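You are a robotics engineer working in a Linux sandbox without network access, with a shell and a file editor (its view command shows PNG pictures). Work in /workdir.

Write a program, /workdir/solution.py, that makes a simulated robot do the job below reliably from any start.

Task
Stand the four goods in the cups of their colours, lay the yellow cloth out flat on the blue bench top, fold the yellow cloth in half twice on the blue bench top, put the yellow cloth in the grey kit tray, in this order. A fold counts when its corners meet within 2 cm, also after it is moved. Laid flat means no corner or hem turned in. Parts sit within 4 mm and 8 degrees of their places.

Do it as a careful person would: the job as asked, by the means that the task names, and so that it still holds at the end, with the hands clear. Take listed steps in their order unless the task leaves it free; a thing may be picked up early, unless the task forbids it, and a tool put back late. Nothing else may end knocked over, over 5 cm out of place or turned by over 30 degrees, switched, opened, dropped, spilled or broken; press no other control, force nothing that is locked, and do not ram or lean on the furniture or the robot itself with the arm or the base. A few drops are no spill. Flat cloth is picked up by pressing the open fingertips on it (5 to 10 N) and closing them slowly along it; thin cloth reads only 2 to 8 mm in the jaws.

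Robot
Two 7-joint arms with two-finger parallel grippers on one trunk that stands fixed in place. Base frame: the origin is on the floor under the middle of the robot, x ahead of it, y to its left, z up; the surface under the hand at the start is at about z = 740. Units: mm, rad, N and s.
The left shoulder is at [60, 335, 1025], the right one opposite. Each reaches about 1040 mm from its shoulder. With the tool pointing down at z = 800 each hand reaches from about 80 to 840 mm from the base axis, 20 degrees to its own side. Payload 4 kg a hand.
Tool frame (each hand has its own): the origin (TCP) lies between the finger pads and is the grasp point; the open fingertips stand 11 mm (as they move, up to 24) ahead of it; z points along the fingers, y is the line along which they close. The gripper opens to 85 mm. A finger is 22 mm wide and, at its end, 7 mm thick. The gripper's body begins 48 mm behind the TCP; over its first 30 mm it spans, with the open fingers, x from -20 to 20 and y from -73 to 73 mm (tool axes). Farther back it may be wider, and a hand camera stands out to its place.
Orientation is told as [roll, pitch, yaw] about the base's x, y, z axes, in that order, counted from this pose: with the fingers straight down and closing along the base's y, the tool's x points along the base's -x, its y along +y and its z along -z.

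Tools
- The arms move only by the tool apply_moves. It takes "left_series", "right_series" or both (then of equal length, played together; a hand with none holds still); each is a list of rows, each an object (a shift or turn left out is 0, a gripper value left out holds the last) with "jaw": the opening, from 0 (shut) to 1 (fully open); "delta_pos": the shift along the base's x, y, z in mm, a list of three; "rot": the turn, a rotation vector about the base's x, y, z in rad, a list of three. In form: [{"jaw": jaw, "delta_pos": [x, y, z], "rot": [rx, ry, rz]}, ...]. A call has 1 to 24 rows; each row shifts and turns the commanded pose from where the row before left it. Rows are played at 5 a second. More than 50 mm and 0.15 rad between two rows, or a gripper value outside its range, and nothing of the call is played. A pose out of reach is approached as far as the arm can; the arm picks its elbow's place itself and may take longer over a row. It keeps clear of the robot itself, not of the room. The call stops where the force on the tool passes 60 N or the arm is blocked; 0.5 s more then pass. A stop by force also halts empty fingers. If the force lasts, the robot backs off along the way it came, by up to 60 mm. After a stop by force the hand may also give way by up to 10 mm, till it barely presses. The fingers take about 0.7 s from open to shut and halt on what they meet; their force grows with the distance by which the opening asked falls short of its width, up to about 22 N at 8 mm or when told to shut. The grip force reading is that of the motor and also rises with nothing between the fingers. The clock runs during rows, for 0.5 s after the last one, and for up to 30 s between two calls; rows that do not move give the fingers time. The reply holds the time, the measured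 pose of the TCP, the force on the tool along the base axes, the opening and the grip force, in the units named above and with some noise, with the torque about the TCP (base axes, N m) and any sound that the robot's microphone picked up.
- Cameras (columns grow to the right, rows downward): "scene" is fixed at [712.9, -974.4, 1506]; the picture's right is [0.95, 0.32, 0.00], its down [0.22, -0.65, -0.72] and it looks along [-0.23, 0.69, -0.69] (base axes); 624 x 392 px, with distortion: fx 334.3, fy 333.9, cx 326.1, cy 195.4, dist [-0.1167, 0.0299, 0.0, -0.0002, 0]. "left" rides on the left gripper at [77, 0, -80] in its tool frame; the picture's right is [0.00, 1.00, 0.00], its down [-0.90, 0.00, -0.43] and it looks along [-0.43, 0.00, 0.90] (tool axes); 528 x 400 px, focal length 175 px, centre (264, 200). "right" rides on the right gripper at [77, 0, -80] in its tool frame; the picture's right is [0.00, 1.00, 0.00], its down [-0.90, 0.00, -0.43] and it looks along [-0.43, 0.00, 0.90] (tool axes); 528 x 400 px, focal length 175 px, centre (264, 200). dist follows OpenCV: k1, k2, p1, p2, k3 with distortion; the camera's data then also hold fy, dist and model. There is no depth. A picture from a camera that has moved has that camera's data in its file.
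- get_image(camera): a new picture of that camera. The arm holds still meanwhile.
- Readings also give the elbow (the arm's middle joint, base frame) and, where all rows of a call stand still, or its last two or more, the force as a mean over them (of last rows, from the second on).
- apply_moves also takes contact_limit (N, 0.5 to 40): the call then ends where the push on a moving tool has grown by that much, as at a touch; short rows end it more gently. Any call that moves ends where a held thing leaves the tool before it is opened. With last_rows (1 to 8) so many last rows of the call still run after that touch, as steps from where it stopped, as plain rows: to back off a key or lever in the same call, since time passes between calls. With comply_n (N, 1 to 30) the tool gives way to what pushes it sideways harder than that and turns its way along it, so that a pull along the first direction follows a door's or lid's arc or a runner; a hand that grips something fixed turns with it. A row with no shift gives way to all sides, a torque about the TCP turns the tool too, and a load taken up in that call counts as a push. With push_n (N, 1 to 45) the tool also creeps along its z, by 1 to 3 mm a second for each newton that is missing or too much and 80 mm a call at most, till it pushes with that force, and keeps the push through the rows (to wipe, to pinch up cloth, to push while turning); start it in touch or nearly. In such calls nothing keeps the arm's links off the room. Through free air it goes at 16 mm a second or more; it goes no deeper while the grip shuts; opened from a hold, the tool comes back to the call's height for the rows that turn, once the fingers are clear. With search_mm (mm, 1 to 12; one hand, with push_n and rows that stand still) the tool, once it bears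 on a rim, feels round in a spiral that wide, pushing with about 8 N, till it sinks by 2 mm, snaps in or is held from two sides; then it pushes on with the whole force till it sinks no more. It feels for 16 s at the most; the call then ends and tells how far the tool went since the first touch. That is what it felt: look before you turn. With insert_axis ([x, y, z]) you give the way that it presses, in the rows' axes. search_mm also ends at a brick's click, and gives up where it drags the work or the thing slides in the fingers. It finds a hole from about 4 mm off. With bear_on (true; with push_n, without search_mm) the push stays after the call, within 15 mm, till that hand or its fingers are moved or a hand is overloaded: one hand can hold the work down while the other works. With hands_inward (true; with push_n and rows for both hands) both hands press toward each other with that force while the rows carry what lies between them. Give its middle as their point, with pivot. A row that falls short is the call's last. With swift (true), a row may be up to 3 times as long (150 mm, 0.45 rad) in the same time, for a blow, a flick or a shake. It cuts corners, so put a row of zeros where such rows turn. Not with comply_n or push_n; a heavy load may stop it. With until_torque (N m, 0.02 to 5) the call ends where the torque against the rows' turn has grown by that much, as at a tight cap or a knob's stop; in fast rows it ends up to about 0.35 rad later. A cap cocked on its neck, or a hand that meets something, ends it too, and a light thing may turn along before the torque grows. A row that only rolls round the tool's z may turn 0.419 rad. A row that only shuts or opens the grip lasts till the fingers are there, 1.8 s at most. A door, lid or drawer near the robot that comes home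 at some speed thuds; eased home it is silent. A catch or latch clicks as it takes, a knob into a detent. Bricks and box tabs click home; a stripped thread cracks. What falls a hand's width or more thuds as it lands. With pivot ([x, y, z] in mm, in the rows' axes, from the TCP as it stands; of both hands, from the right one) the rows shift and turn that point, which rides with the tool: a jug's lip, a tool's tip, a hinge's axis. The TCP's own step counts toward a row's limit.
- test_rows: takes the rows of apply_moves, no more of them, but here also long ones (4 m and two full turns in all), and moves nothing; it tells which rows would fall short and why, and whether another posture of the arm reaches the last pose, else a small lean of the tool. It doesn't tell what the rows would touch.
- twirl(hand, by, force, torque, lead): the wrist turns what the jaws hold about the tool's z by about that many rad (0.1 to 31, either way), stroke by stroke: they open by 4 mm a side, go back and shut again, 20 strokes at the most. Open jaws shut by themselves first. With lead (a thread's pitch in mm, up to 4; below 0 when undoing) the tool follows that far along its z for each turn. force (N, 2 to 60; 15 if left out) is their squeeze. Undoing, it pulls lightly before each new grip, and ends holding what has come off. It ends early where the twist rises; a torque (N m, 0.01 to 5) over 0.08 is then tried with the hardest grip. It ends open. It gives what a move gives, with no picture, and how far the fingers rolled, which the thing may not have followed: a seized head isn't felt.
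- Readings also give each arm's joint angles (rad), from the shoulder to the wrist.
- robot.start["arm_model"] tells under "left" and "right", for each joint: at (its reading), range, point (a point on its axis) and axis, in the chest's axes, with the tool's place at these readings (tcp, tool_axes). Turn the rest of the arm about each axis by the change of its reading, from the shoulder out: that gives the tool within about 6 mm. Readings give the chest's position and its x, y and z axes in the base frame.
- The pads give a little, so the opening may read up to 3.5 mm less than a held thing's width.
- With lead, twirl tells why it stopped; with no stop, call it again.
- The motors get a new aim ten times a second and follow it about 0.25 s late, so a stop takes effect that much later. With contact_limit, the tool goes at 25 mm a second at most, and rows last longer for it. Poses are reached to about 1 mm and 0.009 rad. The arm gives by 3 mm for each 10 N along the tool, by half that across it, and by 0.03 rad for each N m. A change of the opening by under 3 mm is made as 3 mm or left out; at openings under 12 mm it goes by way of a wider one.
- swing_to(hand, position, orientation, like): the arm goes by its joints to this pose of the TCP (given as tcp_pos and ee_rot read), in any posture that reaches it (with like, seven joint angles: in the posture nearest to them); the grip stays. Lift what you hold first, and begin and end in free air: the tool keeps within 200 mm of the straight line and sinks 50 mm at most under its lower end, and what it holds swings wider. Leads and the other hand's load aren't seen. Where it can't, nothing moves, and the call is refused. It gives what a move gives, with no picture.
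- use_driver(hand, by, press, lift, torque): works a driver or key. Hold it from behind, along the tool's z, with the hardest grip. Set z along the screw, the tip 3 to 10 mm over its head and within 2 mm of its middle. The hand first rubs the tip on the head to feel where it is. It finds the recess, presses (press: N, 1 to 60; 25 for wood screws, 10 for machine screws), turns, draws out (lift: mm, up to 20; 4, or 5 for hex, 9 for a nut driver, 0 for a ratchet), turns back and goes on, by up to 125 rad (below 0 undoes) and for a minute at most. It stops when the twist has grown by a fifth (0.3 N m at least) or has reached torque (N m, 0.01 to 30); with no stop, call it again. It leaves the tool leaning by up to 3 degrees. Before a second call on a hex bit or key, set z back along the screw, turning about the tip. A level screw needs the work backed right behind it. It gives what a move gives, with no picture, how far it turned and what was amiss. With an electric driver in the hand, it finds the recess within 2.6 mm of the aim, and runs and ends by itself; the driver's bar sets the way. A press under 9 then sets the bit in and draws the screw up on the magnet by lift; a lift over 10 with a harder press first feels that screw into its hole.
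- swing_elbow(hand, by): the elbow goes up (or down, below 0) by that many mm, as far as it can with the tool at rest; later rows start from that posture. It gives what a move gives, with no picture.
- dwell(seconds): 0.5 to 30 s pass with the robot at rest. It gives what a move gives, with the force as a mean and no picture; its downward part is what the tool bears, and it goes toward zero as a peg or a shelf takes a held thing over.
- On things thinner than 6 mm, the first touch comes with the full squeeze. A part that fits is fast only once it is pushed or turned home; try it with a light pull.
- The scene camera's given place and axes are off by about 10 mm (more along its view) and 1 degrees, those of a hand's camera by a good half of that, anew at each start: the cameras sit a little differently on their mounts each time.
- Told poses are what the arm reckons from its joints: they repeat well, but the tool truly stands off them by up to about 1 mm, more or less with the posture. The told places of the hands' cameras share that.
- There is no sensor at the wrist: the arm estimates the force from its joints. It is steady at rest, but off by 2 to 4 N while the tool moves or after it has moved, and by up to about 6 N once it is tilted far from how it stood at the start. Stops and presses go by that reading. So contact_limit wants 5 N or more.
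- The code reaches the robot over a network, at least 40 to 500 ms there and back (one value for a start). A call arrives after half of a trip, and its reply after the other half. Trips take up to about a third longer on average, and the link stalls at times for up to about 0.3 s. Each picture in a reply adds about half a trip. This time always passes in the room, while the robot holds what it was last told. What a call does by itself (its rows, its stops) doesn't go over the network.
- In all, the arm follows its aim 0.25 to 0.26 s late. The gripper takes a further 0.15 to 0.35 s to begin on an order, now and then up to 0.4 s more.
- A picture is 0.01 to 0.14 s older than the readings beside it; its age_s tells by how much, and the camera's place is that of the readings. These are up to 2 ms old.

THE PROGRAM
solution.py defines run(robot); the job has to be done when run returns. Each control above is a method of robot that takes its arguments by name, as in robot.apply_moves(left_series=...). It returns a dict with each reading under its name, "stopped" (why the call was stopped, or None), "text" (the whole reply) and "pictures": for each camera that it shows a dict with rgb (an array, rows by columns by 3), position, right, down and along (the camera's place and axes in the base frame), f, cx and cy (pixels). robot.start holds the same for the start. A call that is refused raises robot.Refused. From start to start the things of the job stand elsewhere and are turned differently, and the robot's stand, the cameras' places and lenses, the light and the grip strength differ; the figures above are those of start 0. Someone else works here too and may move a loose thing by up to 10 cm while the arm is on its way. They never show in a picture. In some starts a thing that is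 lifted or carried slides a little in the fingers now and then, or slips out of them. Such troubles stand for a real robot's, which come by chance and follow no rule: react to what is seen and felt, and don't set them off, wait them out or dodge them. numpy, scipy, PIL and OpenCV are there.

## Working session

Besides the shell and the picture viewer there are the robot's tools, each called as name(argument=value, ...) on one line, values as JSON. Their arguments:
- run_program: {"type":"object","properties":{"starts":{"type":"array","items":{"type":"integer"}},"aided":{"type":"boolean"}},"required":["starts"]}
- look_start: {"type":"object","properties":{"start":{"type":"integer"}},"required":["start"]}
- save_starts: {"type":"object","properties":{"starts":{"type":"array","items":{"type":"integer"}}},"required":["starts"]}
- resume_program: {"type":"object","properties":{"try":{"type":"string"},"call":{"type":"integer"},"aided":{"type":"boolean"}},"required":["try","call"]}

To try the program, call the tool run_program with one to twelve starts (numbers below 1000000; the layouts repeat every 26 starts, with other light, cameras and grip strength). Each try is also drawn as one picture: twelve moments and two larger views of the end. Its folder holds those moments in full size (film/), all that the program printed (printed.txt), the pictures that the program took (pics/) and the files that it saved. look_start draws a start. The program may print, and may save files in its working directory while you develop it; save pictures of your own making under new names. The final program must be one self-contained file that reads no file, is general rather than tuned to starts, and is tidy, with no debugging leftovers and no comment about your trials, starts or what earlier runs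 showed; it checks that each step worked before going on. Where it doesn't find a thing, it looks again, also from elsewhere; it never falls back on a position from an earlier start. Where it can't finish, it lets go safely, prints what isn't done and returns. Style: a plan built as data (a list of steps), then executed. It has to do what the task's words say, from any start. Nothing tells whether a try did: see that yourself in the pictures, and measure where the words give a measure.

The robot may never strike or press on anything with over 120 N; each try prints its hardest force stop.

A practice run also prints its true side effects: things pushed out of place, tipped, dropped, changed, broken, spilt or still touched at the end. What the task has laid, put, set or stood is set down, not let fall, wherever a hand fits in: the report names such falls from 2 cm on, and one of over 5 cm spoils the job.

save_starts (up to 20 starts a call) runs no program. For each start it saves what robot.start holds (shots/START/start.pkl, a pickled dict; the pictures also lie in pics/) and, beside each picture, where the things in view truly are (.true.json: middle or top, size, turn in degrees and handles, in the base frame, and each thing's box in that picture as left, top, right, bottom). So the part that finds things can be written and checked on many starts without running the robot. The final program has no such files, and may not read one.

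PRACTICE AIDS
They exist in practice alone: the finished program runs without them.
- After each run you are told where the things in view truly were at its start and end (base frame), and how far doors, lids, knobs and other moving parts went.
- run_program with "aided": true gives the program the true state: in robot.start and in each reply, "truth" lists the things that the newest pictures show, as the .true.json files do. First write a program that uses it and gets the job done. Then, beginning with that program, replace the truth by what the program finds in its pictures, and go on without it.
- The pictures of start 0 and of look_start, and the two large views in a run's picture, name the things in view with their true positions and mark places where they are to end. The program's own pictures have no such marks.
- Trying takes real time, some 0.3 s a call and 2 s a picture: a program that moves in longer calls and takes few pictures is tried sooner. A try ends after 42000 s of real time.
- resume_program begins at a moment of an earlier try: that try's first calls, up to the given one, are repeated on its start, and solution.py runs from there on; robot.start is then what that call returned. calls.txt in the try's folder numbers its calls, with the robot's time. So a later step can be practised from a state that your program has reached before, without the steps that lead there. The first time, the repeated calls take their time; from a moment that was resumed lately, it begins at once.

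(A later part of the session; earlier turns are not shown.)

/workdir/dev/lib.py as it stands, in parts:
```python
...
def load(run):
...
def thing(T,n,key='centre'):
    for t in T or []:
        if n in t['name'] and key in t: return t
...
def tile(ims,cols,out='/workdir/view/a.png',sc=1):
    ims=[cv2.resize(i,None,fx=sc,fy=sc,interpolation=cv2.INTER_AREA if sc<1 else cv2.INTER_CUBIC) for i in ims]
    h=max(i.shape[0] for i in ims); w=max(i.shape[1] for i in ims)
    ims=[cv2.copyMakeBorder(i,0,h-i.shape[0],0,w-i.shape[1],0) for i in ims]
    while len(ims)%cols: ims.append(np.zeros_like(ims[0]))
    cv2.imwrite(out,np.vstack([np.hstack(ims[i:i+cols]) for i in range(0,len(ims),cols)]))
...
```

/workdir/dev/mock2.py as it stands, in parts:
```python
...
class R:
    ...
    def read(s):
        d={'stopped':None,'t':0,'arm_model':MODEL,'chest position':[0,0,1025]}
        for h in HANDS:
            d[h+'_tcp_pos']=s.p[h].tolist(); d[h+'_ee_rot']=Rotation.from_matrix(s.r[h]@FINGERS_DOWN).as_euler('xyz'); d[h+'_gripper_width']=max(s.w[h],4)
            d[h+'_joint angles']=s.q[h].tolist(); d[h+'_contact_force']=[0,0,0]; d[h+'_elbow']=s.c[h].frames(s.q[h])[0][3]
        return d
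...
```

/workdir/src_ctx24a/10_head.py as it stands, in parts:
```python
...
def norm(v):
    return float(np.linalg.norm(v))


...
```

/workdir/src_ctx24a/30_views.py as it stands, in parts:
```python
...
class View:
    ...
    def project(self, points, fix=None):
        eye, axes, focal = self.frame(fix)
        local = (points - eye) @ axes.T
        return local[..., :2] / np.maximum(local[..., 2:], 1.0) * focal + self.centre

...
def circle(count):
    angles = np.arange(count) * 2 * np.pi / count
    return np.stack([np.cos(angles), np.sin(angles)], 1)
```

```bash
cd /workdir; for d in runs/099_*; do echo "== $d"; grep -E "^## (folded|stowed|Could|Done: lay|goods failed)|size\?|stow " $d/dbg.txt | sed -E 's/\[\[.*\]\] \[.*\] open/open/' | awk '/size\?/{ if (p) {print "      " $0}; p=0; next} {print; p=/folded|stowed/}' | cut -c1-150; done
```

```text
== runs/099_start143
## Done: lay the cloth out flat.
## folded call 346 open 0.51 top 753.00 err 315/315
          size? 0.51 [-0.35  3.8   3.32  3.56] [6.44 1.85 1.26 8.16] 5.52
## folded call 402 open 0.25 top 762.00 err 23/20
          size? 0.25 [-5.49  2.87  5.57  8.96] [0.54 9.8  6.35 2.66] 6.61
    stow 0 (0.55, 0.55) 13.63
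## stowed call 474 open 0.25 top 772.00 err 14/10
          size? 0.26 [1.08 1.29 3.79 8.11] [ 1.76 13.11  4.28  6.68] 9.19
== runs/099_start144
## Done: lay the cloth out flat.
## folded call 440 open 0.49 top 752.00 err 316/316
          size? 0.50 [-1.46  2.07  3.03  4.87] [7.56 0.91 0.68 1.77] 5.81
## folded call 496 open 0.26 top 762.00 err 33/25
          size? 0.25 [-1.05  0.2   1.74  6.01] [1.64 4.84 1.91 2.44] 3.28
== runs/099_start145
## Done: lay the cloth out flat.
## folded call 334 open 0.50 top 757.00 err 319/319
          size? 0.50 [-4.15  0.35  2.91  5.64] [7.17 2.03 1.09 3.85] 4.71
## folded call 386 open 0.26 top 762.00 err 15/15
          size? 0.25 [-0.73  2.27  2.48  6.27] [3.34 4.98 0.88 3.55] 2.95
    stow 0 (0.55, 0.55) 12.54
## stowed call 467 open 0.26 top 783.00 err 26/20
          size? 0.27 [-1.25  5.58  7.2  19.57] [ 3.81 10.41  7.55  8.07] 8.38
== runs/099_start146
## Done: lay the cloth out flat.
## folded call 171 open 0.50 top 758.00 err 317/317
          size? 0.49 [0.93 1.11 0.14 4.45] [7.99 4.32 0.84 2.39] 9.69
## folded call 233 open 0.26 top 765.00 err 22/21
          size? 0.25 [-0.74  0.84  3.01  4.81] [3.08 2.9  1.52 2.91] 2.07
    stow 12 (0.3, 0.55) 8.21
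## stowed call 308 open 0.25 top 785.00 err 33/32
          size? 0.26 [ 1.22  1.68  5.63 20.13] [ 3.01 19.26  3.62  8.95] 15.96
== runs/099_start147
## Done: lay the cloth out flat.
## folded call 339 open 0.49 top 754.00 err 313/313
          size? 0.50 [0.96 1.51 0.56 4.6 ] [7.67 4.18 0.92 1.75] 5.41
## folded call 396 open 0.26 top 768.00 err 15/15
          size? 0.25 [-2.67  2.63  3.02  4.78] [4.89 3.96 4.25 3.21] 3.23
    stow 0 (0.55, 0.55) 16.50
## stowed call 456 open 0.24 top 769.00 err 16/16
          size? 0.24 [-8.37 -5.18  1.34  7.28] [0.41 8.37 5.24 4.49] 6.25
== runs/099_start148
## Done: lay the cloth out flat.
## folded call 465 open 0.50 top 755.00 err 312/312
          size? 0.50 [-0.76  3.11  2.45  2.73] [3.86 6.46 5.16 0.81] 4.27
## folded call 533 open 0.25 top 764.00 err 21/19
          size? 0.25 [-0.89  1.07  2.48  6.64] [3.37 6.86 5.73 2.27] 5.51
== runs/099_start149
== runs/099_start150
## Done: lay the cloth out flat.
## folded call 264 open 0.50 top 752.00 err 316/316
          size? 0.50 [0.85 2.05 1.83 2.33] [9.97 3.25 1.37 1.53] 7.45
## folded call 326 open 0.26 top 765.00 err 32/22
          size? 0.26 [0.25 3.54 5.39 6.31] [ 3.18 10.39  5.36  3.28] 7.16
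    stow 12 (0.55, 0.55) 12.90
## stowed call 396 open 0.26 top 771.00 err 31/25
          size? 0.26 [-1.01  2.71  7.31  9.76] [ 2.65 12.41  4.54  4.09] 8.53
== runs/099_start151
## Done: lay the cloth out flat.
## folded call 217 open 0.51 top 760.00 err 318/318
          size? 0.50 [-2.16  1.29 -0.35  7.67] [ 5.72 12.97  3.85  0.94] 8.67
## folded call 271 open 0.26 top 762.00 err 21/20
          size? 0.26 [-0.23  2.39  2.89  7.7 ] [3.16 7.64 3.7  4.14] 5.63
    stow 0 (0.55, 0.55) 14.80
## stowed call 332 open 0.27 top 768.00 err 36/35
          size? 0.27 [ 0.32  4.38  9.51 21.89] [ 5.05  4.49 21.95  6.39] 14.63
== runs/099_start152
## Done: lay the cloth out flat.
## folded call 202 open 0.51 top 750.00 err 322/322
          size? 0.51 [2.29 2.55 0.53 8.26] [6.84 6.97 0.51 0.5 ] 4.77
## folded call 253 open 0.26 top 761.00 err 14/13
          size? 0.26 [-2.11  3.87  4.9   6.13] [2.82 2.62 4.8  2.98] 2.78
    stow 0 (0.55, 0.55) 16.50
## stowed call 315 open 0.24 top 789.00 err 17/16
## Could not put the cloth in the tray: the cloth is not all in the tray.
## Done: lay the cloth out flat.
## folded call 415 open 0.50 top 758.00 err 316/316
          size? 0.50 [-0.06  3.28 -0.61  6.76] [9.54 5.2  0.94 3.78] 6.04
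## folded call 467 open 0.26 top 763.00 err 29/29
          size? 0.25 [0.66 1.65 1.67 4.52] [3.97 3.45 1.83 2.53] 2.93
== runs/099_start153
## goods failed not in its cup: swab tube
## Done: lay the cloth out flat.
## folded call 324 open 0.51 top 750.00 err 316/316
          size? 0.50 [1.52 2.45 3.88 4.19] [3.87 5.55 0.53 0.58] 3.80
## folded call 385 open 0.26 top 758.00 err 11/7
          size? 0.26 [1.46 3.66 5.04 7.31] [3.24 3.17 5.02 2.7 ] 3.21
    stow 0 (0.3, 0.55) 11.03
## stowed call 448 open 0.24 top 790.00 err 25/18
          size? 0.24 [-17.71   0.05   4.97  12.72] [ 5.91 12.72 17.8   4.16] 13.79
== runs/099_start166
## Done: lay the cloth out flat.
## folded call 187 open 0.51 top 750.00 err 317/317
          size? 0.50 [0.27 2.21 2.63 3.64] [2.3  7.48 0.69 4.11] 5.25
## folded call 244 open 0.25 top 762.00 err 14/12
          size? 0.25 [-0.87  0.35  2.49  6.94] [1.79 4.91 1.82 1.92] 3.13
    stow 0 (0.3, 0.1) -22.37
## stowed call 306 open 0.25 top 785.00 err 17/16
          size? 0.27 [ 4.37  6.46  7.53 13.47] [5.59 6.96 1.14 5.09] 12.89
```

```bash
cd /workdir && cat dev/t_c.py | head -50; python3 dev/t_c.py 099 2>&1 | cut -c1-170 | head -120
```

```text
# corner offsets (relative to their mean, layer order bottom..top after fold 2, in the sheet's frame at each stage)
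import sys,glob,pickle,re,numpy as np
np.set_printoptions(precision=0,suppress=True,linewidth=200)
for d in sorted(glob.glob('/workdir/runs/%s_*'%sys.argv[1])):
    if sys.argv[2:] and d.split('start')[1] not in sys.argv[2:]: continue
    L=pickle.load(open(d+'/log.pkl','rb'))
    def tr(i):
        for e in L[i::-1]:
            for t in e[1].get('truth') or []:
                if 'own_corners' in t: return t
    order=None; first=True
    for line in open(d+'/dbg.txt'):
        m=re.match(r'## (?:res )?(folded|turned|stowed|under|fed|taken|pinched|down|out|up) call (\d+)',line)
        if not m: continue
        t=tr(min(int(m[2]),len(L)-1)); c=np.array(t['own_corners']); D=np.linalg.norm(c[:,None]-c,axis=2).max()
        if D>150: order=None; continue
        if order is None: order=np.argsort(c[:,2]); print(d[-12:])
        c=c[order]; o=c[:,:2].mean(0); u=o-t['centre'][:2]; a=np.arctan2(u[1],u[0])
        A=np.array([[np.cos(a+s),np.sin(a+s)] for s in (np.pi/4,-np.pi/4)])
        r=np.c_[(c[:,:2]-o)@A.T,c[:,2]-740]
        print('  %-7s %3d  %2d  '%(m[1],int(m[2]),D),'  '.join('%3d %3d %3d'%tuple(np.round(x)) for x in r))
099_start143
  down    389  28     3   2   1    1  10   6    8  -8  15  -13  -4  24
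  out     393  22     3  -2   1    0   5   7    6  -8  17   -9   5  19
  up      395  22     3  -2   1    0   5   7    6  -8  17   -9   5  19
  folded  402  22     3  -2   1    0   5   7    6  -8  17   -9   5  19
  turned  410  22     3  -4   1    1   5   6    4  -6  16   -9   5  18
  turned  417  22     3  -4   0    1   5   6    5  -5  15   -8   4  18
  under   434  18     3  -4   9    0   5  13    5  -6  20   -8   5  21
  fed     448  19     4  -5   7    1   5  11    4  -5  20   -9   5  19
  taken   450  13     1  -2  15    1   7  15    4  -5  21   -6  -1  13
  pinched 454  14     1  -2  15    1   7  15    4  -4  22   -7  -1  13
  down    464  14     2  -3  40    5  -3  40   -6   8  41   -1  -2  31
  out     468  14    -2  -1  18    3  -2  12   -6   2   7    4   1   5
  up      470  14    -2  -1  18    3  -2  12   -6   2   7    4   1   5
  stowed  474  14    -2  -1  18    3  -2  12   -6   2   7    4   1   5
099_start144
  down    482  32     7   9   1    0   6   3   -8 -17  14    1   2  26
  out     486  33     7   6   1   -1   4   3   -7 -15  22    1   6   7
  up      491  33     7   6   1   -1   4   3   -7 -15  22    1   6   7
  folded  496  33     7   6   1   -1   4   3   -7 -15  22    1   6   7
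  turned  503  31     6   5   1   -1   3   3   -8 -13  22    2   5   7
  turned  510  34     7   4  -5   -1   3   1   -9 -11  22    2   5   5
099_start145
  down    373  28     0   5   1    4  -3  10    5   0  23   -9  -2  27
  out     377  14     0   1   1    4  -7  10    2   2   8   -6   4   8
  up      379  14     0   1   1    4  -7  10    2   2   8   -6   4   8
  folded  386  14     0   1   1    4  -7  10    2   2   8   -6   4   8
  turned  393  16     1   1   1    4  -7  10    1   1   7   -7   5   7
  turned  400  17     0  -1  -8    5  -6   7    1   3   7   -6   5   7
  under   417  18    -3  -1   1    5  -9  14    3   4  18   -5   7  15
  fed     438  33   -10 -14   1    7  -7  12    4  10  20   -1  12  17
  taken   440  15    -5  -7  20    4  -5  26    3   5  27   -2   7  22
  pinched 444  15    -5  -7  20    4  -5  26    3   5  27   -2   7  22
  down    456  13    -3  -3  46   -5   4  53    2   3  53    6  -3  50
  out     460  25    -8  -2  24   -7   7  15    5   0   5    9  -5   5
  up      462  25    -8  -2  24   -7   7  15    5   0   5    9  -5   5
  stowed  467  25    -8  -2  24   -7   7  15    5   0   5    9  -5   5
099_start146
  down    216  37     9   1   1    8   2   8   -3  -2  30  -15  -1  30
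  out     224  22     9  -3   1    8  -1   7   -5   1   7  -12   3   8
  up      228  22     9  -3   1    8  -1   7   -5   1   7  -12   3   8
  folded  233  22     9  -3   1    8  -1   7   -5   1   7  -12   3   8
  turned  241  19     9  -3   1    7  -1   7   -6   2   7  -10   2   5
  turned  250  19     7  -4  -5    7   0   7   -5   2   8   -9   2   5
  under   258  17     6  -7  12    5  -1  15   -4   4  11   -7   3   7
  fed     279  30     5 -17   6    7   1   5   -5  12   5   -6   3   2
  taken   281  23     4 -12  19    4  -1  18   -4  10  15   -3   3  13
  pinched 285  23     4 -12  19    4  -2  18   -4  10  15   -4   3  14
  down    297  18    -7   4  45   -2   2  46    8  -3  36    2  -2  36
  out     301  32   -12   8  27   -6   7  24   16  -9  19    2  -6  21
  up      303  32   -12   8  27   -6   7  24   16  -9  19    2  -6  21
  stowed  308  32   -12   8  27   -6   7  24   16  -9  19    2  -6  21
099_start147
  down    383  30     8   0   5    8   4   6   -7  -4  28   -9  -1  30
  out     387  15     5  -3   5    6   0   7   -2   0   8   -8   3   5
  up      391  15     5  -3   5    6   0   7   -2   0   8   -8   3   5
  folded  396  15     5  -3   5    6   0   7   -2   0   8   -8   3   5
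  turned  405  15     5  -3   5    5   0   7   -2   0   8   -8   3   4
  turned  412  14     5  -3   0    6   0   2   -2   0   8   -8   3   3
  under   421  13     3  -3   6    5   0   9   -1   0   8   -7   3   3
  fed     428  15     4  -5   1    6   1   3   -2   1   2   -8   3  -2
  taken   430  14    -4   1  10    0   3  14    4  -3  21    0  -1  17
  pinched 434  14    -4   1  10    0   3  14    4  -3  21    0  -1  17
  down    446  15     2  -6  35    2  -3  39   -3   7  43   -2   2  39
  out     450  16     2  -9  15    3  -1  14   -4   6  12   -2   4  15
  up      452  16     2  -9  15    3  -1  14   -4   6  12   -2   4  15
  stowed  456  16     2  -9  15    3  -1  14   -4   6  12   -2   4  15
099_start148
  down    516  26     4   5   1    4   6   3   -6 -12  17   -2   1  26
  out     524  21     4   3   1    3   5   3   -5 -13  12   -2   5   6
  up      528  21     4   3   1    3   5   3   -5 -13  12   -2   5   6
  folded  533  21     4   3   1    3   5   3   -5 -13  12   -2   5   6
  turned  541  19     4   2   1    2   5   3   -5 -12  11   -1   4   5
099_start150
  down    311  30     7   6   1    4   9   6    0   2  14  -10 -16  15
  out     315  32     6   5   1    4   7   5   -2  -2   6   -8 -11  25
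  up      319  32     6   5   1    4   7   5   -2  -2   6   -8 -11  25
  folded  326  32     6   5   1    4   7   5   -2  -2   6   -8 -11  25
  turned  334  30     6   5   1    5   7   4    0  -4   5  -11  -8  23
  turned  341  33     6   4  -4    4   7   2   -1  -4   3  -10  -8  23
  under   354  29     7   3   8    6   8  11    1  -2  10  -13  -9  26
  fed     368  32     5  -7   2    9   6   2    1  -6   5  -14   6  25
  taken   370  34     6   5  20    7  11  21    3  -3  22  -16 -12  10
  pinched 374  34     6   5  20    7  11  21    3  -3  22  -16 -12  10
  down    386  32     6  -2  44    8  -1  45   -3   4  41  -12  -1  19
  out     390  30    -1   2  27    4   6  23   -8   7  23    4 -15   5
  up      392  30    -1   2  27    4   6  23   -8   7  23    4 -15   5
  stowed  396  30    -1   2  27    4   6  23   -8   7  23    4 -15   5
099_start151
  down    260  29     1   5   1    5  -6   9    4  -1  24  -11   1  28
  out     264  20     1   4   1    7  -9   8    1   1  12   -9   4   3
  up      266  20     1   4   1    7  -9   8    1   1  12   -9   4   3
  folded  271  20     1   4   1    7  -9   8    1   1  12   -9   4   3
  turned  278  23     1   3   1    7 -10   9    0   2  12   -8   5   2
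  turned  285  22     2   3  -1    7 -10   8    0   2  11   -8   5   1
  under   298  22     1   1   9    6 -11  14   -1   3  16   -6   6   6
  fed     305  24     2  -9  10    6  -9  20   -2  10  12   -5   8   6
  taken   307  23    -5  -2  15    7 -12  26    1   7  18   -3   6  14
  pinched 311  23    -4  -2  15    7 -11  26    0   7  19   -3   6  14
  down    320  26     2  -3  40  -13  10  51    6  -2  44    5  -5  39
  out     324  72   -13  -6  50  -31   6  54   22   4   5   22  -3   7
  up      328  35    -6   0  18  -15  14  10   10  -3   5   11 -11   7
  stowed  332  35    -6   0  18  -15  14  10   10  -3   5   11 -11   7
099_start152
  down    240  29    -2   2   1    3   3   2    7  -3  24   -8  -1  29
  out     244  14    -2  -1   1    4  -1   1    5  -1  11   -7   3   9
  up      246  14    -2  -1   1    4  -1   1    5  -1  11   -7   3   9
  folded  253  14    -2  -1   1    4  -1   1    5  -1  11   -7   3   9
  turned  261  13    -1  -2   1    4  -2   2    4   0  12   -7   3   6
  turned  268  17    -1  -2  -4    4  -1  -3    4   1  12   -7   3   6
  under   281  16    -2  -2   2    4  -2   7    4   0  17   -6   3   8
  fed     288  18    -2  -3  -6    4  -2  -2    4   2  11   -6   4   1
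  taken   290  13    -4  -2  10    2  -2  16    5   2  19   -4   1  11
  pinched 294  13    -4  -2  10    2  -2  16    6   2  19   -4   1  11
  down    304  11     0  -3  35   -1   2  41    1   4  43    0  -2  33
  out     308  16    -3  -7  20   -2   3  20    3   8  14    2  -3  10
  up      310  16    -3  -7  20   -2   3  20    3   8  14    2  -3  10
  stowed  315  16    -3  -7  20   -2   3  20    3   8  14    2  -3  10
099_start152
  down    454  36     2   6   1    3   4  12   14  -8  18  -19  -2  29
```

```bash
cd /workdir && cat dev/t_z.py; cat dev/show.py; ls runs/099_start146 runs/099_start146/film
```

```text
# usage: t_z.py label nth(0 fold2,1 stow) half zoom RUN... : crops round the true corners
import sys,re; sys.path.insert(0,'/workdir/dev'); from lib import *
label,nth,half,zoom=sys.argv[1],int(sys.argv[2]),int(sys.argv[3]),float(sys.argv[4]); ims=[]
for d in sorted(sum((glob.glob('/workdir/runs/%s*'%a) for a in sys.argv[5:]),[])):
    calls=[int(x) for x in re.findall(r'## (?:res )?%s call (\d+)'%label,open(d+'/dbg.txt').read())]
    if len(calls)<=nth: continue
    L,cams,V=load(os.path.basename(d))
    for v in V:
        if v.i==calls[nth]:
            c=np.array(thing(v.truth,'cloth')['own_corners']); p=v.project(c); m=np.clip(np.median(p,0).astype(int),half,v.size-half)
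            im=cv2.resize(bgr(v)[m[1]-half:m[1]+half,m[0]-half:m[0]+half],None,fx=zoom,fy=zoom,interpolation=cv2.INTER_CUBIC)
            for q in p: cv2.circle(im,tuple(int(x) for x in (q-m+half+0.5)*zoom),2,(0,0,255),1)
            cv2.putText(im,'%s #%d e%.0f %s'%(d[-3:],v.i,np.linalg.norm(c[:,None]-c,axis=2).max(),(v.eye-c.mean(0)).round().astype(int)),(4,14),0,0.5,(255,255,255),1); ims.append(im)
tile(ims,int(1600/(2*half*zoom)))
# usage: show.py run cols scale i1 i2 ...  (call numbers of get_image)
import sys; sys.path.insert(0,'/workdir/dev'); from lib import *
ims=[]
cols,sc=int(sys.argv[1]),float(sys.argv[2])
for a in sys.argv[3:]:
    if '_' in a: L,cams,V=load(a); run=a; continue
    for v in V:
        if v.i==int(a):
            im=bgr(v); cv2.putText(im,f'{run} #{v.i} {v.hand}',(4,14),0,0.5,(255,255,255),1); ims.append(im)
tile(ims,cols,sc=sc)
runs/099_start146:
calls.txt
dbg.txt
film
film.png
job.pkl
log.pkl
pics
printed.txt
solution.py

runs/099_start146/film:
00_0s.png
01_24s.png
02_59s.png
03_85s.png
04_112s.png
05_142s.png
06_209s.png
07_268s.png
08_335s.png
09_420s.png
10_586s.png
11_657s.png
```

```bash
cd /workdir && cat > dev/t_w.py <<'E'
# usage: t_w.py label nth half zoom RUN... : crops round the cloth's middle
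import sys,re; sys.path.insert(0,'/workdir/dev'); from lib import *
label,nth,half,zoom=sys.argv[1],int(sys.argv[2]),int(sys.argv[3]),float(sys.argv[4]); ims=[]
off=int(label.split('+')[1]) if '+' in label else 0; label=label.split('+')[0]
for d in sorted(sum((glob.glob('/workdir/runs/%s*'%a) for a in sys.argv[5:]),[])):
    calls=[int(x) for x in re.findall(r'## (?:res )?%s call (\d+)'%label,open(d+'/dbg.txt').read())]
    if len(calls)<=nth: continue
    L,cams,V=load(os.path.basename(d))
    for v in V:
        if v.i==calls[nth]+off:
            t=thing(v.truth,'cloth'); c=np.array(t['own_corners']); p=v.project(c); m=np.clip(v.project(np.array([t['centre']],float))[0].astype(int),half,v.size-half)
            im=cv2.resize(bgr(v)[m[1]-half:m[1]+half,m[0]-half:m[0]+half],None,fx=zoom,fy=zoom,interpolation=cv2.INTER_CUBIC)
            for q in p: cv2.circle(im,tuple(int(x) for x in (q-m+half+0.5)*zoom),2,(0,0,255),1)
            cv2.putText(im,'%s #%d e%.0f top%.0f'%(d[-3:],v.i,np.linalg.norm(c[:,None]-c,axis=2).max(),t['top_z']),(4,14),0,0.5,(255,255,255),1); ims.append(im)
tile(ims,int(1600/(2*half*zoom)))
E
python3 dev/t_w.py stowed 0 85 3.0 099
```

```text
(no output)
```

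View /workdir/view/a.png

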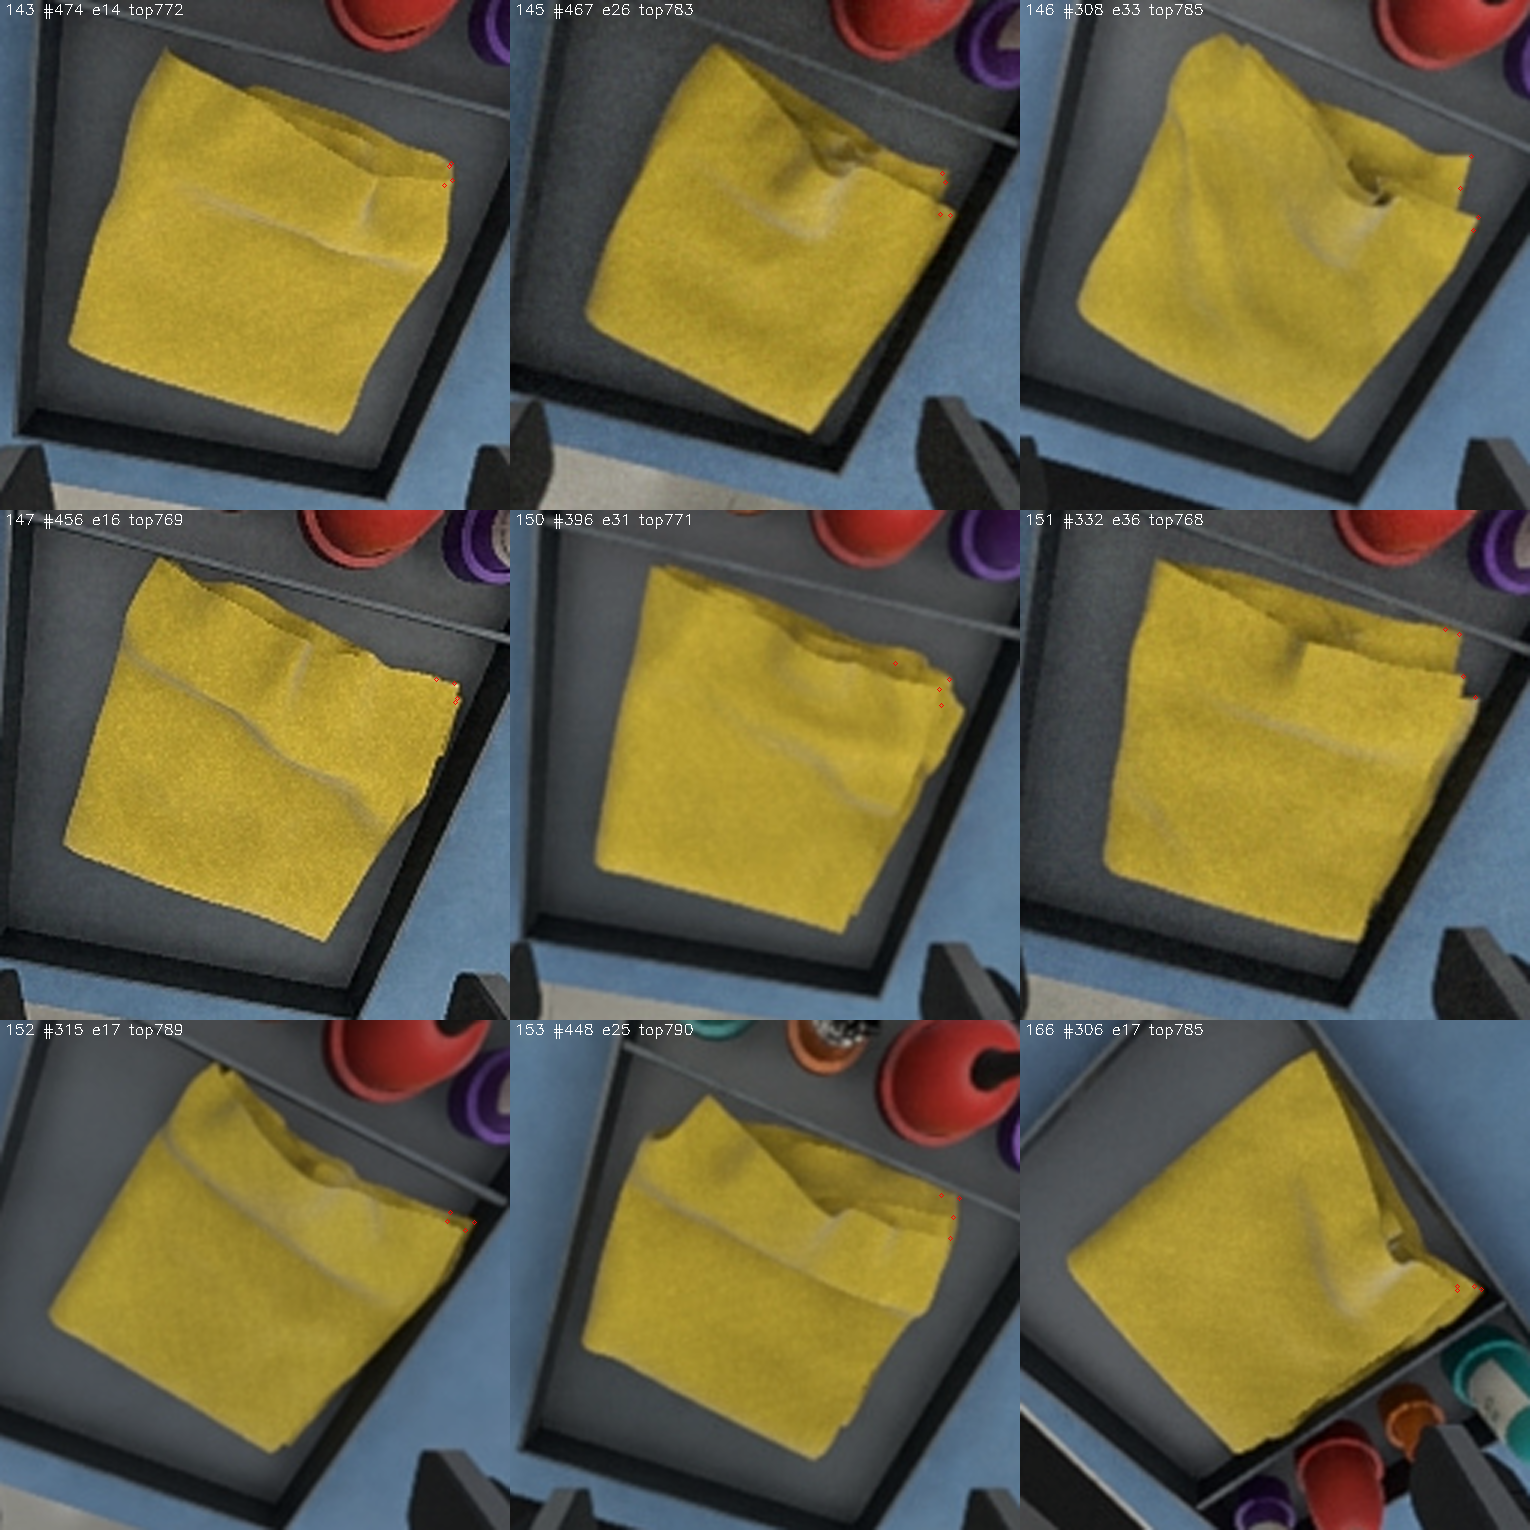

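```bash
cd /workdir && cat dev/t_u.py; python3 dev/t_u.py 099 2>&1 | cut -c1-200; python3 dev/t_c.py 098 | grep -E "folded|start"
```

```text
# corner positions (x from the bench edge, y from the lower fingertip, z over bench) before the finger, under, fed, taken
import sys,glob,pickle,re,numpy as np
for d in sorted(sum((glob.glob('/workdir/runs/%s_*'%a) for a in sys.argv[1:]),[])):
    near=pickle.load(open(d+'/job.pkl','rb'))['bench'][0]; S={}
    for line in open(d+'/dbg.txt'):
        m=re.match(r'## turned call \d+ (\[\[.*?\]\])',line)
        if m: S={'before':np.array(eval(m[1]),float)}
        m=re.match(r'## res (under|fed|taken) call (\d+) rel (\[\[.*?\]\]) jaws (\S+) .*tip \[(.*?)\]',line)
        if m:
            tip=np.array(m[5].split(),float); S[m[1]]=np.array(eval(m[3]))+tip
            if m[1]=='taken':
                o=[]
                for k,c in S.items():
                    c=c[c[:,0]<near+60]; c=c[np.argsort(c[:,2])]-[near,tip[1],740]
                    o.append(' '.join('%3d,%3d,%3d'%tuple(np.round(x)) for x in c[[0,-1]]))
                print(d[-12:].replace('start',''),len(c),' | '.join(o),m[4])
099_143 2 -16,-17, -6 -14, -9, -6 | -15, -8, -2 -11,-15, -1 | -22, -9, -6 -12,-15, -1 | -31, -4,  6 -18,-13, 13 2.30
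099_143 4 -15,-27,  0 -19,-14, 18 | -13,-26,  9 -18,-13, 21 | -27,-23,  7 -27,-23, 20 | -24,-10, 13 -23,-21, 21 4.90
099_144 2  -8,-10,-10 -19,-17,  2 |  -2, -8, -8 -19,-17,  3 |  -9, -2,-12 -35,-10,  0 | -14, -1,  3 -31,-15, 16 2.50
099_145 2 -21,-18,  2 -15,-22,  4 | -21,-17,  7 -15,-21,  8 | -35,-12, -5 -30,-16, -2 | -33,-13, 14 -26,-15, 16 2.40
099_145 4 -18,-22, -8 -15,-29,  7 | -14,-19,  1 -21,-23, 18 | -15,-19,  1 -41,-29, 20 | -24,-23, 20 -37,-28, 27 4.80
099_146 2 -18,-17, -2 -19,-19,  3 | -18,-17,  4 -17,-20,  8 | -19,-21,  3 -20,-23,  5 | -16,-21, 20 -12,-21, 21 2.80
099_146 4 -21,-21, -5 -22, -7,  8 | -20, -4,  7 -21,-16, 16 | -35, -8,  2 -37,-21,  6 | -36,-11, 13 -24,-22, 19 4.80
099_147 2 -17,-18,  7 -13,-19, 13 | -12,-18, 10 -12,-19, 15 | -14,-21,  8 -29,-14, 10 | -17,-18, 17 -23,-20, 20 2.50
099_147 4 -20,-20,  0 -20,-13,  8 | -21, -6,  3 -23,-18,  9 | -33,  0, -2 -36,-14,  3 | -31,-10, 10 -30,-19, 21 4.80
099_148 2  -2, -8,  3 -16,-19,  9 |  -2, -8,  3 -16,-19,  9 | -17, -2, -2 -32,-13,  0 | -16, -4,  6 -30,-15, 16 2.70
099_150 2 -16,-11,-19 -11, -4,  9 |  -9, -6, -8  -7, -4, 17 |  -9, -6, -9 -32,  6,  7 | -13, -2,  3 -33, -3, 17 2.70
099_150 4 -20,-24, -4  -3,-13, 23 | -17,-24,  9   2,-10, 26 | -21,-20,  2 -27,  2, 26 |   0, -5, 10 -14,-21, 22 4.30
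099_151 2 -17,-20, -3 -12,-24,  3 | -17,-20,  3 -12,-23,  8 | -34,-10, -7 -30,-13,  0 | -31,-14, 14 -24,-18, 18 2.30
099_151 4 -19,-25, -1 -18,-23, 11 | -19,-16,  7 -18,-22, 16 | -34,-12,  6 -22,-28, 20 | -33,-15, 14 -19,-30, 26 3.90
099_152 2 -22,-16, -2 -15,-24,  0 | -22,-17,  2 -16,-23,  6 | -36,-13, -7 -31,-19, -2 | -34,-15, 15 -26,-20, 19 2.60
099_152 4 -17,-17, -4 -22,-21, 12 | -17,-17,  3 -21,-21, 17 | -31,-10, -6 -38,-14, 11 | -29,-11, 10 -36,-18, 19 4.50
099_152 2 -19, -9,  4  -8,-20, 18 | -19, -9,  4  -8,-20, 18 | -36, -3, -6 -29,-14, 11 | -34, -7, 10 -10,-20, 20 3.20
099_153 2 -19,-16, -6 -20,-20, -1 | -18,-17,  2 -20,-20,  4 | -23,-18,  0 -33,-16,  0 | -27,-13, 13 -32,-18, 18 2.30
099_153 4 -15,-20, -3 -21,-22,  8 | -15,-20,  5 -19,-21, 15 | -33,-17, -4 -37,-15,  5 | -28,-15, 13 -33,-18, 19 4.00
099_166 2 -16,-17, -3 -16,-19,  4 | -16,-17,  2 -16,-19,  6 | -29,-14, -3 -32,-14, -1 | -28,-12, 13 -30,-17, 18 2.30
099_166 4 -22,-18, -7 -22,-22,  7 | -22,-11,  2 -22,-22, 11 | -33, -4, -6 -37,-14,  3 | -32, -9, 10 -32,-18, 19 4.40
098_start123
  folded  254  13    -2   4   1    0  -1   1    5  -4  10   -4   1   7
098_start124
  folded  285  14    -4  -5   3   -2  -3   5    7   6   6   -1   2  11
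098_start126
  folded  286  15    -3   1   1   -1   3   3    1  -5   7    3   1  15
098_start131
  folded  365  15    -3   1   1   -5   2   2    4  -5  12    3   2  10
098_start136
  folded  265  49    11  -2   1    8   1   3  -28 -12  22    9  13   2
098_start138
  folded  286  11     3   1   1    1   2   3   -2  -4  10   -2   1  10
098_start139
  folded  382  15     0  -2   1    0   0   2   -2  -6   5    2   8   9
098_start141
  folded  299  16    -1  -2   1    0  -1   5    7   0   5   -6   2  15
098_start142
  folded  312  18    -3   0   4   -6   2   5    0   1  13    9  -4  15
```

```bash
cd /workdir && diff src_ctx23a/76_fold.py src/76_fold.py | cut -c1-200; grep -n "^VAR" runs/098_start123/solution.py; grep -h "fed \|pinched \[" runs/099_*/dbg.txt | grep -v "^##" | grep fed | cut -c1-80; python3 dev/t_u.py 098 | cut -c1-160
```

```text
5c5
< OVERHANG = {CLOTH: 21.0, CLOTH / 2: 26.0}    # by the length of the cloth; much farther and the corner droops
---
> OVERHANG = {CLOTH: 19.0, CLOTH / 2: 23.0}    # by the length of the cloth; much farther and the corner droops
12,17c12,17
<         (0.68, 102, 0.66, 12), (0.84, 68, 0.82, 8), (0.95, 32, 0.97, 3), (1.0, 14, 1.0, 0)]
< # Their way up from the bench, and down into the tray, where they draw the cloth back as it lands: likewise, but with
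< # the distance ahead of the place where they start or end.
< ASCENT = [(9, 22, 0.03, 3), (47, 70, 0.2, 8), (95, 125, 0.35, 10), (130, 200, 0.42, 10)]
< DESCENT = [(110, 196, 0.42, 10), (163, 190, 0.42, 10), (163, 150, 0.42, 10), (95, 110, 0.35, 10), (50, 65, 0.2, 8),
<            (12, 28, 0.05, 3), (0, 14, 0.0, 0)]
---
>         (0.68, 102, 0.66, 12), (0.84, 68, 0.82, 8), (0.95, 32, 0.97, 1), (1.0, 14, 1.0, -3)]
> # Their way up from the bench and down into the tray: likewise, but with the distance ahead of where they start or end.
> # The halves of the hanging cloth gape; drawing it in over the tray's rim closes them.
> ASCENT = [(9, 22, 0.03, 3), (47, 70, 0.2, 8), (95, 120, 0.42, 10), (130, 200, 0.58, 8)]
> DESCENT = [(-110, 200, 0.58, 8), (-235, 196, 0.58, 8), (-235, 165, 0.58, 8), (-190, 148, 0.6, 8), (-140, 120, 0.62, 8),
>            (-90, 90, 0.66, 8), (-45, 56, 0.7, 6), (-12, 28, 0.76, 1), (0, 14, 0.8, -3)]
19c19
< SCOOPS = [(18.0, 26.0, 7.0), (22.0, 34.0, 8.0), (26.0, 41.0, 12.0)]
---
> SCOOPS = [(19.0, 27.0, 12.0), (21.0, 32.0, 15.0), (23.0, 38.0, 18.0)]
50c50
<         return np.array([x, self.near_open[1] + (x - self.near_open[0]) * np.tan(heading(self.axis)) + 23])
---
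>         return np.array([x, self.near_open[1] + (x - self.near_open[0]) * np.tan(heading(self.axis)) + (20 if norm(self.far_open - self.near_open) > 0.75 * CLOTH else 24)])
164c164
<             slide_cloth(job, places, np.clip(angle + np.copysign(0.04, angle), -1.9, 1.9))
---
>             slide_cloth(job, places, np.clip(angle - 0.02, -1.9, 1.9))
255c255
<             "right": aslant(right, 0.0, (1 - rolled) * np.pi + veer, np.pi / 2 + veer, slopes[1]), "step": 20}
---
>             "right": reaching("right", right, (1 - rolled) * np.pi + veer, 0.0, slopes[1] * across(along(veer))), "step": 20}
304c304
<         ends = job.tray.point(CLOTH_BAY, 0) + turned(turned(starts - sheet.middle, -skew) + [-12, aside], bearing)
---
>         ends = job.tray.point(CLOTH_BAY, 0) + turned(turned(starts - sheet.middle, -skew) * [-1, 1] + [0, aside], bearing)
313c313,316
<         return min(0.0, 3 * room + 10, *eases) + 10 * slopes[0] + 20 * slopes[1] - 0.3 * abs(aside)
---
>         eases += [200 * (posture(hand, leg[hand].pos, leg[hand].rot).bend - 0.55) for leg in legs for hand in HANDS]
>         eases += [roll_room(hand, [leg[hand] for leg in ascent + legs]) for hand in HANDS]
>         gap = arm_gap({hand: legs[-1][hand] for hand in HANDS})
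>         return min(0.0, 3 * room + 10, 2 * gap - 50, *eases) + 10 * slopes[0] + 20 * slopes[1] - 0.3 * abs(aside)
315a319,320
>     ascent = [carrying(starts + ahead * sheet.axis, BENCH_Z + height, rolled, slack, skew, skew, (0.6 * rolled, SLOPE))
>               for ahead, height, rolled, slack in ASCENT]
318,319d322
<     ascent = [carrying(starts + ahead * sheet.axis, BENCH_Z + height, rolled, slack, skew, skew, (0.7 * rolled, SLOPE))
<               for ahead, height, rolled, slack in ASCENT]
345c348
<     outline, _ = trace_cloth(job.look_from("right", viewpoint("right", bay, 930.0, facing("right", bay, 0.5))), TRAY_FLOOR_Z + 5)
---
>     outline, _ = trace_cloth(job.look_from("right", viewpoint("right", bay, 930.0, facing("right", bay, 2.9))), TRAY_FLOOR_Z + 5)
2693:VAR = dict(trip=5.0, bias=9.0, lee=8.0, pics=True)
    fed 22.78 21.41 [ 6.33 -2.08]
    fed 17.59 10.70 [-6.33 11.75]
    fed 6.89 3.43 [19.59 -9.56]
    fed 18.84 19.49 [1.9  2.05]
    fed 17.80 17.92 [ 5.86 -1.7 ]
    fed 17.11 3.35 [ 6.96 -9.5 ]
    fed 13.76 1.78 [-6.85 -7.17]
    fed 11.98 12.07 [-1.1  -7.89]
    fed 17.94 17.94 [14.19 -8.97]
    fed 16.84 7.87 [-8.4  13.16]
    fed 8.97 2.34 [-2.25 -5.78]
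    fed 6.63 3.04 [-1.36 -6.7 ]
    fed 18.64 21.08 [ 6.9 -2.5]
    fed 16.33 15.98 [11.62  3.49]
    fed 17.07 17.16 [ 6.4  -0.83]
    fed 21.04 20.49 [ 2.48 -6.27]
    fed 18.84 10.77 [ 14.08 -18.66]
    fed 8.07 5.51 [-1.74  4.8 ]
    fed 20.65 18.22 [ 0.9  -0.06]
    fed 18.91 15.79 [ 13.1  -16.87]
    fed 17.66 19.16 [ 4.21 -5.06]
    fed 17.45 17.02 [-1.01  2.74]
    fed 19.64 20.17 [0.38 0.23]
    fed 18.37 17.78 [ 4.35 -3.68]
    fed 16.47 17.47 [-0.04  0.48]
    fed 19.69 19.15 [ 7.22 -3.59]
    fed 16.95 14.43 [0.62 3.28]
098_123 2 -20,-16, -2 -22,-19, 10 | -20,-16,  4 -21,-18, 14 | -32,-12, -4 -38,-13,  3 | -32,-11, 11 -34,-15, 15 2.40
098_123 4 -27,-13, -6 -25,-19,  8 | -27,-13,  2 -24,-19, 13 | -39, -1,-15 -41, -7,  2 | -39, -3,  0 -42,-11, 18 5.50
098_124 2 -17,-27,  1 -25,-22,  1 | -24,-20,  8 -17,-27,  9 | -40,-16, -2 -33,-21,  1 | -33,-19, 18 -25,-22, 22 2.90
098_124 4 -10,-10,  3 -19,-11, 11 | -10,-10,  3 -18,-12, 14 | -21, -3, -9 -34, -5,  6 | -23, -3,  3 -41,-19, 17 5.10
098_126 2 -23,-22, -2 -16,-29,  1 | -20,-23, 12 -15,-29, 13 | -21,-27,  7 -20,-28,  9 | -17,-25, 23 -24,-24, 24 2.20
098_126 4 -19,-14, -2 -24,-19, 14 | -19,-14, -1 -24,-13, 15 | -32, -3,-14 -42, -2,  9 | -34, -3,  4 -30, -9, 11 6.30
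098_131 2 -19,-19,  0 -24,-22,  2 | -18,-19,  8 -23,-21, 11 | -31,-15, -2 -40,-15, -2 | -32,-11, 10 -37,-17, 16 2.80
098_131 4 -25,-12, -4 -22,-20, 10 | -25,-12, -3 -22,-20, 11 | -36, -4,-18 -39,-10, -3 | -42, -6,  2 -39,-11, 17 4.30
098_136 2  -7,-22,-13 -20,-22, -4 |  -3,-22,-13 -17,-20,  2 |  -2,-24,-13 -34,-23,  1 |  10,-14,  1 -31,-26, 23 2.30
098_136 4 -11,-29,  0  11,  5, 22 |  -5,-27,  7  12,  6, 22 | -39,-25, -3 -21, 19, 17 | -10, 16,  4 -21,-23, 22 4.20
098_138 2 -21,-18,  2 -16,-13,  2 | -15,-12,  5 -21,-18,  6 | -28, -8, -2 -34,-12, -2 | -28, -8, 10 -33,-14, 16 2.30
098_138 4 -24,-20, -9 -22,-15,  7 | -26,-20,  2 -22,-15, 13 | -39,-17, -7 -38, -9,  5 | -39,-15, 14 -37,-12, 16 4.40
098_139 2 -22,-22, -1 -16,-19, 14 | -20,-20, 12 -12,-15, 21 | -21,-25, 10 -33,-14, 11 | -16,-17, 19 -17,-26, 24 2.70
098_139 4 -15,-22, -4 -29,-18,  4 | -16,-22,  4 -27,-17, 18 | -30,-14, -3 -45,-10,  6 | -28,-14, 13 -40,-14, 17 4.40
098_141 2 -14,-27, -2 -21,-21, -1 | -11,-26,  7 -20,-20,  8 | -39,-16, -2 -33,-21, -1 | -34,-18, 17 -28,-23, 23 2.30
098_141 4 -17,-14, -8 -24, -8, 13 | -12,-12, -4 -22,-10, 18 | -17,  0,-14 -41,  1,  3 | -21,  4,  1 -43,-14, 20 4.00
098_142 2 -22,-23,-10 -20,-25, -4 | -21,-19,  0 -20,-24, 10 | -40,-18, -8 -39,-19, -3 | -39,-16, 15 -38,-19, 18 2.30
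098_142 4 -23,-10, -1 -27,-18, 13 | -23,-10, -1 -26,-18, 14 | -33,  3,-14 -41,-11,  2 | -35,  8, -6 -44, -3, 15 3.60
```

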